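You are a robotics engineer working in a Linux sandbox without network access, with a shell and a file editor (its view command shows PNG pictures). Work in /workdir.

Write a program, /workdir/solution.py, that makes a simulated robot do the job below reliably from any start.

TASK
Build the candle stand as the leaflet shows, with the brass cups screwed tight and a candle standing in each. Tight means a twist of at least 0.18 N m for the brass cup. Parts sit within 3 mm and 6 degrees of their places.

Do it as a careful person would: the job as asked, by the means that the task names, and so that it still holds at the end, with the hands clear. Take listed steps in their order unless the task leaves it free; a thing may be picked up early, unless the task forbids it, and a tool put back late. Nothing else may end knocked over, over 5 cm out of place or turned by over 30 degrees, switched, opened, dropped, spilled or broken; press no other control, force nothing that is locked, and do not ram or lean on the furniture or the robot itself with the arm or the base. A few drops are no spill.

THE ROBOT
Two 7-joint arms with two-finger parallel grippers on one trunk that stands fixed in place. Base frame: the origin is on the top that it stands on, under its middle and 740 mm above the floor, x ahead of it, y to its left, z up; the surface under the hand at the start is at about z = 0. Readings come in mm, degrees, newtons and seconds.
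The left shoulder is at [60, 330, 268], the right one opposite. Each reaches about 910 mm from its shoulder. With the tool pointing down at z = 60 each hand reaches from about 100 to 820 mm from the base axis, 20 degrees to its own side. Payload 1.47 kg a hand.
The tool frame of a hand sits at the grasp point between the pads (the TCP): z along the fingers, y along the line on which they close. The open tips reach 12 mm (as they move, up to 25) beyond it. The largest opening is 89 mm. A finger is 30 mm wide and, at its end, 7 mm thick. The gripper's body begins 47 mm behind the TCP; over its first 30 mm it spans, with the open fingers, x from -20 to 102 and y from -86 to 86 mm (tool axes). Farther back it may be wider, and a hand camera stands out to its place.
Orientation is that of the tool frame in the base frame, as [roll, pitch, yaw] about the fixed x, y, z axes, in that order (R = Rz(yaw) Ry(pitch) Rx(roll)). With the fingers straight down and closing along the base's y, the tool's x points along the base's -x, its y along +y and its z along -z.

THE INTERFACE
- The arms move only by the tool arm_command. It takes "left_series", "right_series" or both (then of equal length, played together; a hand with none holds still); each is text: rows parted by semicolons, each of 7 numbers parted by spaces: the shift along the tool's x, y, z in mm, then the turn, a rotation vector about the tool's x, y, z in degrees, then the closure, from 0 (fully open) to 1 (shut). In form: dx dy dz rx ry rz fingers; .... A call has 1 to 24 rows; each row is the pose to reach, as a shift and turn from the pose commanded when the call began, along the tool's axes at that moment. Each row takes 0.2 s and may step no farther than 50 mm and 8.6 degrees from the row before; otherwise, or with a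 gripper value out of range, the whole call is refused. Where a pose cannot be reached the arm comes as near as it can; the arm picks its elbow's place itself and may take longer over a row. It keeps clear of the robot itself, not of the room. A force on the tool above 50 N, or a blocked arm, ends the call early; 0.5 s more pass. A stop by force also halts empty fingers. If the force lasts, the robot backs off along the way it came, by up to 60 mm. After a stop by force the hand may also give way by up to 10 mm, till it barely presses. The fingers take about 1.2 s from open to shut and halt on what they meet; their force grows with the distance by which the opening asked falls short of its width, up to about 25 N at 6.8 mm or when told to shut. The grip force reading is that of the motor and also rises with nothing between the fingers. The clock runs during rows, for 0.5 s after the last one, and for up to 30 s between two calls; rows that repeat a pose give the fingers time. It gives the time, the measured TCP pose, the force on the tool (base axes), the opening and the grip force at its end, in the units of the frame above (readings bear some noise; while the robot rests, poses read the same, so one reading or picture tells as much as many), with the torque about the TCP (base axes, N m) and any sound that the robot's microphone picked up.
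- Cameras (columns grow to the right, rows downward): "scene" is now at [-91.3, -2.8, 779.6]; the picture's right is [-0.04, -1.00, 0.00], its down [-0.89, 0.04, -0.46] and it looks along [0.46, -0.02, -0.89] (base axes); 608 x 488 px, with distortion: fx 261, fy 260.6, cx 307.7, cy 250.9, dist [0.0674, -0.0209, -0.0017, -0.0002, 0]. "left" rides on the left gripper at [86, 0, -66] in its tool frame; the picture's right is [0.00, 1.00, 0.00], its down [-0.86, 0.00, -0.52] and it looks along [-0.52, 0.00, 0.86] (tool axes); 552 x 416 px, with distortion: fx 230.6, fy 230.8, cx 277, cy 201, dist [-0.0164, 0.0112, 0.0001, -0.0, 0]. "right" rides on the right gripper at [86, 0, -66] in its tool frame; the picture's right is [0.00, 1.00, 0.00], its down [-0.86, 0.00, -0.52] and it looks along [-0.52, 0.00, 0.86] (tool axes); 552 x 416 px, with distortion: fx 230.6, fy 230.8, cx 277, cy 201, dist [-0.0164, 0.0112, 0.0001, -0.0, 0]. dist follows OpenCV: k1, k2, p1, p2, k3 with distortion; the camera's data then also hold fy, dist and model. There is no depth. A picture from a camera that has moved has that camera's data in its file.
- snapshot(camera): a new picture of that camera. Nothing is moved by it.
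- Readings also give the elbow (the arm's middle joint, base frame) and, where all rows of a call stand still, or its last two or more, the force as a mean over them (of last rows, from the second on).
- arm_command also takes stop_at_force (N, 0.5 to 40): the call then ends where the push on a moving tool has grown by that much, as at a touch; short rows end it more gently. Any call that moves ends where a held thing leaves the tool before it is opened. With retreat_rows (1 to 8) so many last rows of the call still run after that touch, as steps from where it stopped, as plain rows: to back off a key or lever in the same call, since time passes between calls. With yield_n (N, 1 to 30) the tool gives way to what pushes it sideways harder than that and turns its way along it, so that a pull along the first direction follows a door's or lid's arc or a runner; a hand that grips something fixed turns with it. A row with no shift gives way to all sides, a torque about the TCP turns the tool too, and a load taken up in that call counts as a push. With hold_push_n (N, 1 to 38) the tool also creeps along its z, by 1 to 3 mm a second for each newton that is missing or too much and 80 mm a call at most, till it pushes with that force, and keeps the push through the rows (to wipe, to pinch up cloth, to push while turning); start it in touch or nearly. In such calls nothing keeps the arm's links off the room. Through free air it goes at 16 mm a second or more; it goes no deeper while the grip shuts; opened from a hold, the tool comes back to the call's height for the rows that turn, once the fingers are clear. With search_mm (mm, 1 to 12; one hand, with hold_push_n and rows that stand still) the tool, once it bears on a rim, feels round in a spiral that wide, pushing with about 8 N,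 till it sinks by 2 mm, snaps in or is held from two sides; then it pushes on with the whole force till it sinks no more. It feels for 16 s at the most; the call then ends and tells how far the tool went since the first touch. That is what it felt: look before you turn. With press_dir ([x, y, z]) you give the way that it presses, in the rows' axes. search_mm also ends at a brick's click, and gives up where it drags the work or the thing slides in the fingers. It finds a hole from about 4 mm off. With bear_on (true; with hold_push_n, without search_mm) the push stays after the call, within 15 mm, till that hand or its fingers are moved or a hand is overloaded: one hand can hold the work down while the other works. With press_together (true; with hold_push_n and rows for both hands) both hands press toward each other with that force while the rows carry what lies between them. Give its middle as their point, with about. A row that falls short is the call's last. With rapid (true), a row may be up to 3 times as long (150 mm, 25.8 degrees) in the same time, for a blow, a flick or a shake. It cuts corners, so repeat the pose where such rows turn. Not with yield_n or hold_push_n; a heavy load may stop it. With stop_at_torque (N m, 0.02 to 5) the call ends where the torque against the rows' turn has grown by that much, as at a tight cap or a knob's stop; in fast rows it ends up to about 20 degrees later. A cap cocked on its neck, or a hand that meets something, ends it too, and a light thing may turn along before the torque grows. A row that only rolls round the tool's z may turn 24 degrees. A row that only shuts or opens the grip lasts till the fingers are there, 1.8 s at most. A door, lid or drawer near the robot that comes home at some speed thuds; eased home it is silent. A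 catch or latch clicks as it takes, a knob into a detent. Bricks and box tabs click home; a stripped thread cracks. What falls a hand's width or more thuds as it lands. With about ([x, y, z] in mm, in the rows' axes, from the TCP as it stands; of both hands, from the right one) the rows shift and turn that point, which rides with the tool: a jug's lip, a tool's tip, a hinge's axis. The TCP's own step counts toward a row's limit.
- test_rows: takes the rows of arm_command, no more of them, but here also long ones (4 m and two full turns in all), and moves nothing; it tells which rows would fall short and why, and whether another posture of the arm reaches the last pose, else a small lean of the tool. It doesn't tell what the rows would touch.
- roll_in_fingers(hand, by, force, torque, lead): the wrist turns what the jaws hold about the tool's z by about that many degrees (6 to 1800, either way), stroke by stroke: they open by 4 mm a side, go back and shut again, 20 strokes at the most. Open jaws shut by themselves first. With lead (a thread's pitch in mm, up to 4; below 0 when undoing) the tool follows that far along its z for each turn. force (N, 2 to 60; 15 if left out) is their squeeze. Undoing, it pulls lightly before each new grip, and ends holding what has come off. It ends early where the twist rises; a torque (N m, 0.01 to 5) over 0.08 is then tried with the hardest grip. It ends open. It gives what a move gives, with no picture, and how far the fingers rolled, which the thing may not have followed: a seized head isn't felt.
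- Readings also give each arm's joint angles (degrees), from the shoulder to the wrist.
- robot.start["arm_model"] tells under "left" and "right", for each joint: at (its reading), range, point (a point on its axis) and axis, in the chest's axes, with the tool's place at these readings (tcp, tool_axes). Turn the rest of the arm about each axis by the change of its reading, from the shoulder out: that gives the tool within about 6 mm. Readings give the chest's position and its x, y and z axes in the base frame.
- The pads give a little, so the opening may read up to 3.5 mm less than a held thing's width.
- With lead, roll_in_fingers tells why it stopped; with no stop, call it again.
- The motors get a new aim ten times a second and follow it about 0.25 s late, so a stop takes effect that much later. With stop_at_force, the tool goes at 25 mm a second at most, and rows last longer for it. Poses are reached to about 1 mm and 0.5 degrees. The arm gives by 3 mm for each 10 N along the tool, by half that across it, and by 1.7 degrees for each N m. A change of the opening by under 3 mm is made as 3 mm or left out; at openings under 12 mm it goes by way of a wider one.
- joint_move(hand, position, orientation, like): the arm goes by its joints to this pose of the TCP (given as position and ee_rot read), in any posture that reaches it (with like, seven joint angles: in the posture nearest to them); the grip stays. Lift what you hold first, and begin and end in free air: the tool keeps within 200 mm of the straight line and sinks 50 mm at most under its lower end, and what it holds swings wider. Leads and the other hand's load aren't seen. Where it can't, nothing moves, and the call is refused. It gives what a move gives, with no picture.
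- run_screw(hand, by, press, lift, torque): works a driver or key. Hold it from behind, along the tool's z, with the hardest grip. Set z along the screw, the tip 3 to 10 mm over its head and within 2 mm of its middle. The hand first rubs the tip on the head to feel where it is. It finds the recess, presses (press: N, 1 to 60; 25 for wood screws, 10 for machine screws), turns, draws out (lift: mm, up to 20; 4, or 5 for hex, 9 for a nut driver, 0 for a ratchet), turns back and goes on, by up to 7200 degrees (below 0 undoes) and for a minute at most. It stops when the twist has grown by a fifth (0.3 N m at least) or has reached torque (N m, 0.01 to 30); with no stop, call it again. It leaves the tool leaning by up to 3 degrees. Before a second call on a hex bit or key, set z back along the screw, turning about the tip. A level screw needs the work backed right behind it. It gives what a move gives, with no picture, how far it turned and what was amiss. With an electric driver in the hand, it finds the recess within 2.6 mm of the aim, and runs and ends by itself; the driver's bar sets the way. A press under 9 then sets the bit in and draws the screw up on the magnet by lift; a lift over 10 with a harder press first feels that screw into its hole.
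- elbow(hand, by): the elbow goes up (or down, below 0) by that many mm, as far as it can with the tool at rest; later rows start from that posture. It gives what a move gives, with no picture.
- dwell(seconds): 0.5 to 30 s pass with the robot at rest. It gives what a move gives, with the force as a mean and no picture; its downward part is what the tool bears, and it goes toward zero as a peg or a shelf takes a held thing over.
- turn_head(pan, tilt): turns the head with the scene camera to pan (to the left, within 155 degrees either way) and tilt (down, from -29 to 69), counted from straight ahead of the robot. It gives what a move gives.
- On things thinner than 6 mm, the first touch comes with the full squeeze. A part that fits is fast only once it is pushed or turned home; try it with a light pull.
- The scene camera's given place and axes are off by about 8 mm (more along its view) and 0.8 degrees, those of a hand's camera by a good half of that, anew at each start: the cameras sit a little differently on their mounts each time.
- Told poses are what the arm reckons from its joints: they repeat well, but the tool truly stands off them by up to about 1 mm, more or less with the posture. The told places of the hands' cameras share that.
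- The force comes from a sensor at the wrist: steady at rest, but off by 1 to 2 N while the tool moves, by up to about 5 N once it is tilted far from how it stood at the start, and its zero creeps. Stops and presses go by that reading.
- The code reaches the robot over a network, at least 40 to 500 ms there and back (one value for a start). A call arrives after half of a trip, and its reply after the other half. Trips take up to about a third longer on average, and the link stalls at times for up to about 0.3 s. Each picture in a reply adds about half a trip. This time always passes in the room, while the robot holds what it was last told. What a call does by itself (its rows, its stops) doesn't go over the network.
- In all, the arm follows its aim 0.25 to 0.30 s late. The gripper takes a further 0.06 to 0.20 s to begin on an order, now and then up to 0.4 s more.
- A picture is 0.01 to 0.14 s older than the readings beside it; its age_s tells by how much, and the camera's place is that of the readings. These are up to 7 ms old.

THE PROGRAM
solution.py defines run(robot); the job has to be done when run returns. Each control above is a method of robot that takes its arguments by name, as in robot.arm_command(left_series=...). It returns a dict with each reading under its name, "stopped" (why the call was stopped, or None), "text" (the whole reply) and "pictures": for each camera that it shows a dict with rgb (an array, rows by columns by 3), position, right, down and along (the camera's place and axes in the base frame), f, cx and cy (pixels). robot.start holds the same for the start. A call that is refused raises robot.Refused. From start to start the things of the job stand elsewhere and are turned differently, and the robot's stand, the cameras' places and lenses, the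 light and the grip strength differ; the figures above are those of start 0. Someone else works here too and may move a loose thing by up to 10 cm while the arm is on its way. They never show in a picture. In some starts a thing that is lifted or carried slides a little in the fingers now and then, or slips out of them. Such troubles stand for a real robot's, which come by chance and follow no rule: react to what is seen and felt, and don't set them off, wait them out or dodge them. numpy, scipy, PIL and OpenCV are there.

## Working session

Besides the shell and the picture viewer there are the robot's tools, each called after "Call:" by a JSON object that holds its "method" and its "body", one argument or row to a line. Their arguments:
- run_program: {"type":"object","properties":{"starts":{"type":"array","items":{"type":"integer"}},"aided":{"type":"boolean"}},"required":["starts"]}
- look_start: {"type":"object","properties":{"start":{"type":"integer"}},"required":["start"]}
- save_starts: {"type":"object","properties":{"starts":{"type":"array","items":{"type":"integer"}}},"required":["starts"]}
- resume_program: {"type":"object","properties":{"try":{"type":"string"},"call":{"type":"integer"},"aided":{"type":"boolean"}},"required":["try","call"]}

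Start 0 reads:
clock: 0.0
left_position: [267.3, 672.5, 333.8]
left_ee_rot: [-179.9, 0.0, 180.0]
left_ft_force: [0.0, 0.0, 0.0]
left_torque: [0.0, 0.0, 0.0]
left_width: 88.7
left_gripper_force: 0.1
left_joint angles: [-94.8, -18.1, 30.4, 115.2, 9.2, 80.7, 112.8]
left_elbow: [89.8, 285.1, 561.1]
right_position: [462.2, -23.1, 294.5]
right_ee_rot: [-180.0, 0.0, 179.9]
right_ft_force: [0.0, 0.0, 0.0]
right_torque: [0.0, 0.0, 0.0]
right_width: 88.7
right_gripper_force: 0.1
right_joint angles: [29.1, 5.3, 8.6, 99.8, -0.8, 75.0, -142.0]
right_elbow: [125.1, -284.9, 555.1]
chest position: [-0.3, 0.1, 267.9]
chest axes: [[1.0, 0.0, 0.0], [0.0, 1.0, 0.0], [0.0, 0.0, 1.0]]
head pan, tilt: [-2.3, 62.4]
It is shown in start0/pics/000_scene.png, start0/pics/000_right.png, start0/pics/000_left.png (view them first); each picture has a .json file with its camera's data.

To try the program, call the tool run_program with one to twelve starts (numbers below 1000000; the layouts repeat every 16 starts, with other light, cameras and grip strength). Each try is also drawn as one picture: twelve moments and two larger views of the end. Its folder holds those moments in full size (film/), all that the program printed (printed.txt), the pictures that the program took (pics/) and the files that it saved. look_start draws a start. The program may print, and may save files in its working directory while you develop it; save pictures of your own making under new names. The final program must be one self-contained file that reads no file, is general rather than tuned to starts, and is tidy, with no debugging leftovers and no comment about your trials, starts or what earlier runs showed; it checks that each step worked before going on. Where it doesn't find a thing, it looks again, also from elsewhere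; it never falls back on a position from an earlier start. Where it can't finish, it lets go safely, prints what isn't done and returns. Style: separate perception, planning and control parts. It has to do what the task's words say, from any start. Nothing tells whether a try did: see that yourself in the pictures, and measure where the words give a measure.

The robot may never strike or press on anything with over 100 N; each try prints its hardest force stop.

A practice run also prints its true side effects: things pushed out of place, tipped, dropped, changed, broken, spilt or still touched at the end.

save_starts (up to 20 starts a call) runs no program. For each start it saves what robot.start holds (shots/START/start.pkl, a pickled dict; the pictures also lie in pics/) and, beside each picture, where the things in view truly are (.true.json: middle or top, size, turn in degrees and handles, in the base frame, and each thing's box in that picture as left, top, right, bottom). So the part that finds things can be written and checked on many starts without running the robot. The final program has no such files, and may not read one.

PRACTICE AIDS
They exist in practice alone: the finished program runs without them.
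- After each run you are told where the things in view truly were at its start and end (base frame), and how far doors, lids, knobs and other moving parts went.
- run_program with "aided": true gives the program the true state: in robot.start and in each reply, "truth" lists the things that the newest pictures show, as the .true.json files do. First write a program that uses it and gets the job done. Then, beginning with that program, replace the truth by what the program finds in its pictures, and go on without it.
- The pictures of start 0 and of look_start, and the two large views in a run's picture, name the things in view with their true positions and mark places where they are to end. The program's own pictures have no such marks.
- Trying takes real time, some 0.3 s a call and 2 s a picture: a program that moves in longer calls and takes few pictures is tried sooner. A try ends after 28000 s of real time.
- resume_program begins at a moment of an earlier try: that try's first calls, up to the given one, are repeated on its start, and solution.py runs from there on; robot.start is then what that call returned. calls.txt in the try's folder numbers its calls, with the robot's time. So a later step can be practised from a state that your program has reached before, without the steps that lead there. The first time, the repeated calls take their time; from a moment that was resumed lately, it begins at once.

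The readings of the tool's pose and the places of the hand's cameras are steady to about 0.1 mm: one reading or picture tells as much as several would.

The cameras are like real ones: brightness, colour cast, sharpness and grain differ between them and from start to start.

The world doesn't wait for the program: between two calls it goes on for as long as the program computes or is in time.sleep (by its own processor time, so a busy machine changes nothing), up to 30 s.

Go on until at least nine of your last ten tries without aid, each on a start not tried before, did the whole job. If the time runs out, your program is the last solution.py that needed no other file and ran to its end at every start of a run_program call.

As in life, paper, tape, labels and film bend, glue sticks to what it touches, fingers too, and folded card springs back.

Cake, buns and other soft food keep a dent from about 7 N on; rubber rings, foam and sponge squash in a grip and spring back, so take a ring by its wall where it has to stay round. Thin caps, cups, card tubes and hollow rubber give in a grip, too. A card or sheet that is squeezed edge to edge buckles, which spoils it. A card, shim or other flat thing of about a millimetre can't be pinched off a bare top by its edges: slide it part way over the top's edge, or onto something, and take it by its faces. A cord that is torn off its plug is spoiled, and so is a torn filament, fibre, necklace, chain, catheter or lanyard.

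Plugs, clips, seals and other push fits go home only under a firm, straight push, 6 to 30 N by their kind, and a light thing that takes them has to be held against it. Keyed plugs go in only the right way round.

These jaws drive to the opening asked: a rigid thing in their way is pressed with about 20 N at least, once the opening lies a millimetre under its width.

```bash
cd /workdir; ls -laR . | head -50; for f in start0/pics/*.json; do echo $f; cat $f; echo; done; nproc; free -g; python3 -c "import sys; print(sys.version)"; pip list 2>/dev/null
```

```text
.:
total 16
drwxr-xr-x  4 agent agent 4096 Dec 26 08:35 .
drwxr-xr-x 22 root  root  4096 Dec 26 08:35 ..
drwxr-xr-x  2 agent agent 4096 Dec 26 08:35 pics
drwxr-xr-x  3 agent agent 4096 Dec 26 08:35 start0

./pics:
total 8
drwxr-xr-x 2 agent agent 4096 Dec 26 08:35 .
drwxr-xr-x 4 agent agent 4096 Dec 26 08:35 ..

./start0:
total 12
drwxr-xr-x 3 agent agent 4096 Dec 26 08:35 .
drwxr-xr-x 4 agent agent 4096 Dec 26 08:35 ..
drwxr-xr-x 2 agent agent 4096 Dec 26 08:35 pics

./start0/pics:
total 952
drwxr-xr-x 2 agent agent   4096 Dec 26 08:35 .
drwxr-xr-x 3 agent agent   4096 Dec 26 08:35 ..
-rw-r--r-- 1 agent agent    268 Jan  1  1970 000_left.json
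-rw-r--r-- 1 agent agent 303649 Jan  1  1970 000_left.png
-rw-r--r-- 1 agent agent    267 Jan  1  1970 000_right.json
-rw-r--r-- 1 agent agent 304977 Jan  1  1970 000_right.png
-rw-r--r-- 1 agent agent    274 Jan  1  1970 000_scene.json
-rw-r--r-- 1 agent agent 336005 Jan  1  1970 000_scene.png
start0/pics/000_left.json
{"position": [180.6, 672.7, 398.6], "right": [0.0014, 1.0, -0.0016], "down": [0.8559, -0.0004, 0.517], "along": [0.517, -0.0021, -0.8559], "f": 230.6, "cx": 277.0, "cy": 201.0, "fy": 230.8, "dist": [-0.0164, 0.0112, 0.0001, -0.0, 0], "model": "radial", "age_s": 0.033}
start0/pics/000_right.json
{"position": [376.0, -23.3, 361.3], "right": [0.0023, 1.0, 0.0002], "down": [0.8559, -0.002, 0.5173], "along": [0.5173, -0.001, -0.8559], "f": 230.6, "cx": 277.0, "cy": 201.0, "fy": 230.8, "dist": [-0.0164, 0.0112, 0.0001, -0.0, 0], "model": "radial", "age_s": 0.043}
start0/pics/000_scene.json
{"position": [-91.3, -2.8, 779.6], "right": [-0.0407, -0.9992, 0.0], "down": [-0.8853, 0.0361, -0.4637], "along": [0.4633, -0.0189, -0.886], "f": 261.0, "cx": 307.7, "cy": 250.9, "fy": 260.6, "dist": [0.0674, -0.0209, -0.0017, -0.0002, 0], "model": "radial", "age_s": 0.036}
2
               total        used        free      shared  buff/cache   available
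Mem:               3           0           3           0           0           3
Swap:              0           0           0
3.13.15 (main, Aug  5 2026, 12:25:43) [GCC 15.3.0]
```

View /workdir/start0/pics/000_scene.png

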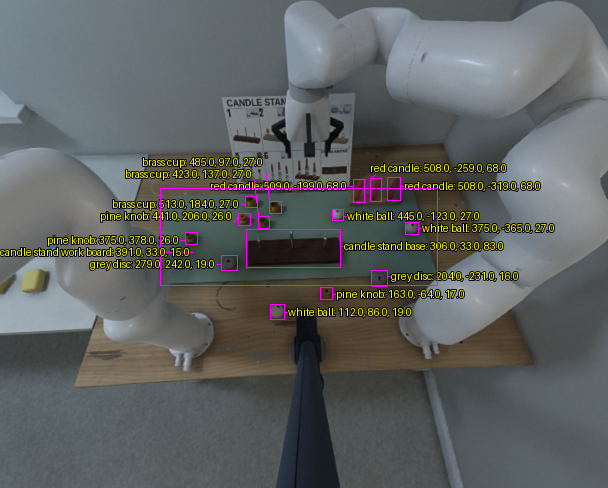

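View /workdir/start0/pics/000_right.png

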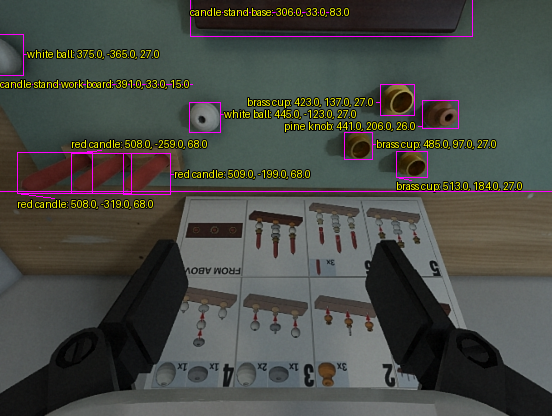

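View /workdir/start0/pics/000_left.png

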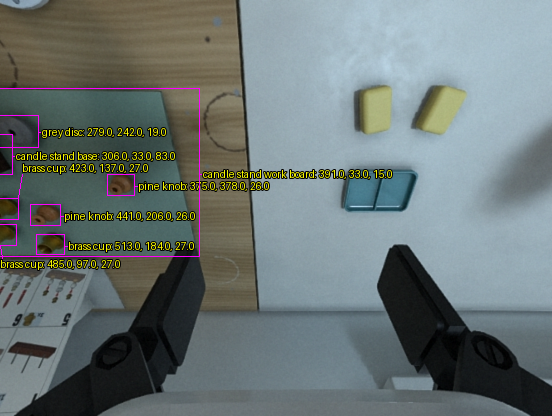

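Call:
{"method": "save_starts", "body": {
  "starts": [0,1,2,3,4,5,6,7,8,9,10,11,12,13,14,15]
}}

```text
shots/0: start.pkl, pics/000_scene.true.json, pics/000_right.true.json, pics/000_left.true.json
shots/1: start.pkl, pics/000_scene.true.json, pics/000_right.true.json, pics/000_left.true.json
shots/2: start.pkl, pics/000_scene.true.json, pics/000_right.true.json, pics/000_left.true.json
shots/3: start.pkl, pics/000_scene.true.json, pics/000_right.true.json, pics/000_left.true.json
shots/4: start.pkl, pics/000_scene.true.json, pics/000_right.true.json, pics/000_left.true.json
shots/5: start.pkl, pics/000_scene.true.json, pics/000_right.true.json, pics/000_left.true.json
shots/6: start.pkl, pics/000_scene.true.json, pics/000_right.true.json, pics/000_left.true.json
shots/7: start.pkl, pics/000_scene.true.json, pics/000_right.true.json, pics/000_left.true.json
shots/8: start.pkl, pics/000_scene.true.json, pics/000_right.true.json, pics/000_left.true.json
shots/9: start.pkl, pics/000_scene.true.json, pics/000_right.true.json, pics/000_left.true.json
shots/10: start.pkl, pics/000_scene.true.json, pics/000_right.true.json, pics/000_left.true.json
shots/11: start.pkl, pics/000_scene.true.json, pics/000_right.true.json, pics/000_left.true.json
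shots/12: start.pkl, pics/000_scene.true.json, pics/000_right.true.json, pics/000_left.true.json
shots/13: start.pkl, pics/000_scene.true.json, pics/000_right.true.json, pics/000_left.true.json
shots/14: start.pkl, pics/000_scene.true.json, pics/000_right.true.json, pics/000_left.true.json
shots/15: start.pkl, pics/000_scene.true.json, pics/000_right.true.json, pics/000_left.true.json
```

```bash
cd /workdir; ls -R shots | head -40; python3 -c "
import numpy, scipy, cv2, PIL
print(numpy.__version__, scipy.__version__, cv2.__version__, PIL.__version__)
import importlib
for m in ['matplotlib','sklearn','torch','skimage','numba']:
    try:
        importlib.import_module(m); print(m,'ok')
    except Exception as e: print(m,'no')
"; which gcc g++ cc
```

```text
shots:
0
1
10
11
12
13
14
15
2
3
4
5
6
7
8
9

shots/0:
pics
start.pkl

shots/0/pics:
000_left.json
000_left.png
000_left.true.json
000_right.json
000_right.png
000_right.true.json
000_scene.json
000_scene.png
000_scene.true.json

shots/1:
pics
start.pkl

shots/1/pics:
000_left.json
000_left.png
2.3.5 1.16.1 4.12.0 12.3.0
matplotlib no
sklearn no
torch no
skimage no
numba nowhich: no gcc in (/usr/local/sbin:/usr/local/bin:/usr/sbin:/usr/bin:/sbin:/bin)
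which: no g++ in (/usr/local/sbin:/usr/local/bin:/usr/sbin:/usr/bin:/sbin:/bin)
which: no cc in (/usr/local/sbin:/usr/local/bin:/usr/sbin:/usr/bin:/sbin:/bin)
```

```bash
cd /workdir; cat shots/0/pics/000_scene.true.json; echo; python3 -c "
import pickle, numpy as np
d=pickle.load(open('shots/0/start.pkl','rb'))
for k,v in d.items():
    if k=='pictures':
        for c,p in v.items():
            print(c,{a:(b if a!='rgb' else b.shape) for a,b in p.items()})
    else: print(k,':',v)
"
```

```text
{"time_s": 0.0, "things": [{"name": "candle stand base", "centre": [306.0, 33.0, 83.0], "size": [300.0, 85.0, 147.0], "yaw": -91.0, "tilt": 0, "foot_top_z": [9.0, 156.0], "box": [246, 229, 340, 267]}, {"name": "pine knob", "centre": [441.0, 206.0, 26.0], "size": [37.0, 35.0, 34.0], "yaw": 90.0, "tilt": 0, "foot_top_z": [9.0, 43.0], "box": [238, 213, 250, 225]}, {"name": "white ball", "centre": [445.0, -123.0, 27.0], "size": [40.0, 38.0, 36.0], "yaw": -44.0, "tilt": 0, "foot_top_z": [9.0, 45.0], "box": [332, 209, 343, 220]}, {"name": "pine knob", "centre": [375.0, 378.0, 26.0], "size": [37.0, 35.0, 34.0], "yaw": -29.0, "tilt": 0, "foot_top_z": [9.0, 43.0], "box": [185, 232, 197, 244]}, {"name": "grey disc", "centre": [204.0, -231.0, 16.0], "size": [48.0, 46.0, 20.0], "yaw": -90.0, "tilt": 24, "foot_top_z": [-3.0, 34.0], "box": [371, 270, 387, 286]}, {"name": "white ball", "centre": [375.0, -365.0, 27.0], "size": [40.0, 38.0, 36.0], "yaw": 177.0, "tilt": 0, "foot_top_z": [9.0, 45.0], "box": [405, 222, 418, 234]}, {"name": "grey disc", "centre": [279.0, 242.0, 19.0], "size": [48.0, 46.0, 20.0], "yaw": 176.0, "tilt": 0, "foot_top_z": [9.0, 29.0], "box": [221, 255, 237, 270]}, {"name": "pine knob", "centre": [163.0, -64.0, 17.0], "size": [37.0, 35.0, 34.0], "yaw": 148.0, "tilt": 0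, "foot_top_z": [0.0, 34.0], "box": [320, 287, 332, 299]}, {"name": "white ball", "centre": [112.0, 86.0, 19.0], "size": [40.0, 38.0, 36.0], "yaw": -120.0, "tilt": 38, "foot_top_z": [-7.0, 45.0], "box": [270, 304, 284, 319]}, {"name": "red candle", "centre": [509.0, -199.0, 68.0], "size": [22.0, 22.0, 110.0], "yaw": -91.0, "tilt": 0, "foot_top_z": [13.0, 123.0], "box": [353, 179, 364, 202]}, {"name": "red candle", "centre": [508.0, -259.0, 68.0], "size": [22.0, 22.0, 110.0], "yaw": -91.0, "tilt": 0, "foot_top_z": [13.0, 123.0], "box": [370, 178, 381, 201]}, {"name": "red candle", "centre": [508.0, -319.0, 68.0], "size": [22.0, 22.0, 110.0], "yaw": -91.0, "tilt": 0, "foot_top_z": [13.0, 123.0], "box": [387, 177, 400, 200]}, {"name": "brass cup", "centre": [423.0, 137.0, 27.0], "size": [39.0, 39.0, 36.0], "yaw": 108.0, "tilt": 0, "foot_top_z": [9.0, 45.0], "box": [258, 216, 269, 228]}, {"name": "brass cup", "centre": [485.0, 97.0, 27.0], "size": [39.0, 39.0, 36.0], "yaw": 8.0, "tilt": 0, "foot_top_z": [9.0, 45.0], "box": [269, 201, 281, 213]}, {"name": "brass cup", "centre": [513.0, 184.0, 27.0], "size": [39.0, 39.0, 36.0], "yaw": -174.0, "tilt": 0, "foot_top_z": [9.0, 45.0], "box": [245, 196, 257, 207]}, {"name": "candle stand work board", "centre": [391.0, 33.0, 15.0], "size": [900.0, 350.0, 29.0], "yaw": -91.0, "tilt": 0, "foot_top_z": [0.0, 29.0], "box": [160, 188, 437, 285]}]}
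stopped : None
text : clock: 0.0
left_position: [267.3, 672.5, 333.8]
left_ee_rot: [-179.9, 0.0, 180.0]
left_ft_force: [0.0, 0.0, 0.0]
left_torque: [0.0, 0.0, 0.0]
left_width: 88.7
left_gripper_force: 0.1
left_joint angles: [-94.8, -18.1, 30.4, 115.2, 9.2, 80.7, 112.8]
left_elbow: [89.8, 285.1, 561.1]
right_position: [462.2, -23.1, 294.5]
right_ee_rot: [-180.0, 0.0, 179.9]
right_ft_force: [0.0, 0.0, 0.0]
right_torque: [0.0, 0.0, 0.0]
right_width: 88.7
right_gripper_force: 0.1
right_joint angles: [29.1, 5.3, 8.6, 99.8, -0.8, 75.0, -142.0]
right_elbow: [125.1, -284.9, 555.1]
chest position: [-0.3, 0.1, 267.9]
chest axes: [[1.0, 0.0, 0.0], [0.0, 1.0, 0.0], [0.0, 0.0, 1.0]]
head pan, tilt: [-2.3, 62.4]
clock : 0.0
left_position : [267.3, 672.5, 333.8]
left_ee_rot : [-179.9, 0.0, 180.0]
left_ft_force : [0.0, 0.0, 0.0]
left_torque : [0.0, 0.0, 0.0]
left_width : 88.7
left_gripper_force : 0.1
left_joint angles : [-94.8, -18.1, 30.4, 115.2, 9.2, 80.7, 112.8]
left_elbow : [89.8, 285.1, 561.1]
right_position : [462.2, -23.1, 294.5]
right_ee_rot : [-180.0, 0.0, 179.9]
right_ft_force : [0.0, 0.0, 0.0]
right_torque : [0.0, 0.0, 0.0]
right_width : 88.7
right_gripper_force : 0.1
right_joint angles : [29.1, 5.3, 8.6, 99.8, -0.8, 75.0, -142.0]
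right_elbow : [125.1, -284.9, 555.1]
chest position : [-0.3, 0.1, 267.9]
chest axes : [[1.0, 0.0, 0.0], [0.0, 1.0, 0.0], [0.0, 0.0, 1.0]]
head pan, tilt : [-2.3, 62.4]
scene {'position': array([-91.3,  -2.8, 779.6]), 'right': array([-0.0407, -0.9992,  0.    ]), 'down': array([-0.8853,  0.0361, -0.4637]), 'along': array([ 0.4633, -0.0189, -0.886 ]), 'f': 261.0, 'cx': 307.7, 'cy': 250.9, 'fy': 260.6, 'dist': array([ 0.0674, -0.0209, -0.0017, -0.0002,  0.    ]), 'model': 'radial', 'age_s': 0.036, 'rgb': (488, 608, 3)}
right {'position': array([376. , -23.3, 361.3]), 'right': array([2.3e-03, 1.0e+00, 2.0e-04]), 'down': array([ 0.8559, -0.002 ,  0.5173]), 'along': array([ 0.5173, -0.001 , -0.8559]), 'f': 230.6, 'cx': 277.0, 'cy': 201.0, 'fy': 230.8, 'dist': array([-0.0164,  0.0112,  0.0001, -0.    ,  0.    ]), 'model': 'radial', 'age_s': 0.043, 'rgb': (416, 552, 3)}
left {'position': array([180.6, 672.7, 398.6]), 'right': array([ 0.0014,  1.    , -0.0016]), 'down': array([ 8.559e-01, -4.000e-04,  5.170e-01]), 'along': array([ 0.517 , -0.0021, -0.8559]), 'f': 230.6, 'cx': 277.0, 'cy': 201.0, 'fy': 230.8, 'dist': array([-0.0164,  0.0112,  0.0001, -0.    ,  0.    ]), 'model': 'radial', 'age_s': 0.033, 'rgb': (416, 552, 3)}
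arm_model : {'left': {'at': [-94.8, -18.05, 30.39, 115.16, 9.16, 80.73, 112.81], 'range': [[-175.0, 175.0], [-116.0, 118.0], [-175.0, 175.0], [-3.0, 181.0], [-175.0, 175.0], [-95.0, 178.0], [-175.0, 175.0]], 'point': [[60.0, 330.0, 0.0], [60.0, 330.0, 0.0], [67.6, 239.5, 278.6], [90.5, 284.6, 292.6], [237.9, 602.7, 312.6], [237.9, 602.7, 312.6], [267.3, 672.7, 215.5]], 'axis': [[0.0, 0.0, -1.0], [-0.9965, -0.0836, 0.0], [-0.0259, 0.3088, -0.9508], [-0.8998, 0.4071, 0.1568], [-0.3832, -0.9093, 0.1622], [-0.9215, 0.3883, -0.0002], [0.0002, 0.0012, 1.0]], 'slides': [False, False, False, False, False, False, False], 'tcp': [267.3, 672.5, 65.7], 'tool_axes': [[-1.0, 0.0007, 0.0002], [0.0007, 1.0, -0.0012], [-0.0002, -0.0012, -1.0]]}, 'right': {'at': [29.14, 5.28, 8.63, 99.76, -0.8, 75.0, -141.98], 'range': [[-175.0, 175.0], [-116.0, 118.0], [-175.0, 175.0], [-3.0, 181.0], [-175.0, 175.0], [-95.0, 178.0], [-175.0, 175.0]], 'point': [[60.0, -330.0, 0.0], [60.0, -330.0, 0.0], [83.6, -316.9, 291.8], [124.9, -284.8, 287.0], [402.3, -69.9, 273.3], [402.3, -69.9, 273.3], [462.2, -23.2, 176.4]], 'axis': [[0.0, 0.0, 1.0], [-0.4869, 0.8734, 0.0], [0.0804, 0.0448, 0.9958], [-0.6119, 0.7908, 0.0138], [0.7618, 0.594, -0.2585], [-0.6148, 0.7887, 0.0003], [0.0001, 0.0004, -1.0]], 'slides': [False, False, False, False, False, False, False], 'tcp': [462.2, -23.1, 26.6], 'tool_axes': [[-1.0, 0.0014, -0.0001], [0.0014, 1.0, 0.0004], [0.0001, 0.0004, -1.0]]}}
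```

```bash
cd /workdir; mkdir -p dev; python3 -c "
import cv2, numpy as np
for name,rng in (('a',range(0,4)),('b',range(4,8)),('c',range(8,12)),('d',range(12,16))):
    ims=[cv2.imread(f'shots/{i}/pics/000_scene.png') for i in rng]
    ims=[cv2.resize(im[60:360,100:520],None,fx=2,fy=2,interpolation=cv2.INTER_CUBIC) for im in ims]
    cv2.imwrite(f'dev/scene_{name}.png',np.vstack([np.hstack(ims[:2]),np.hstack(ims[2:])]))
"
```

```text
(no output)
```

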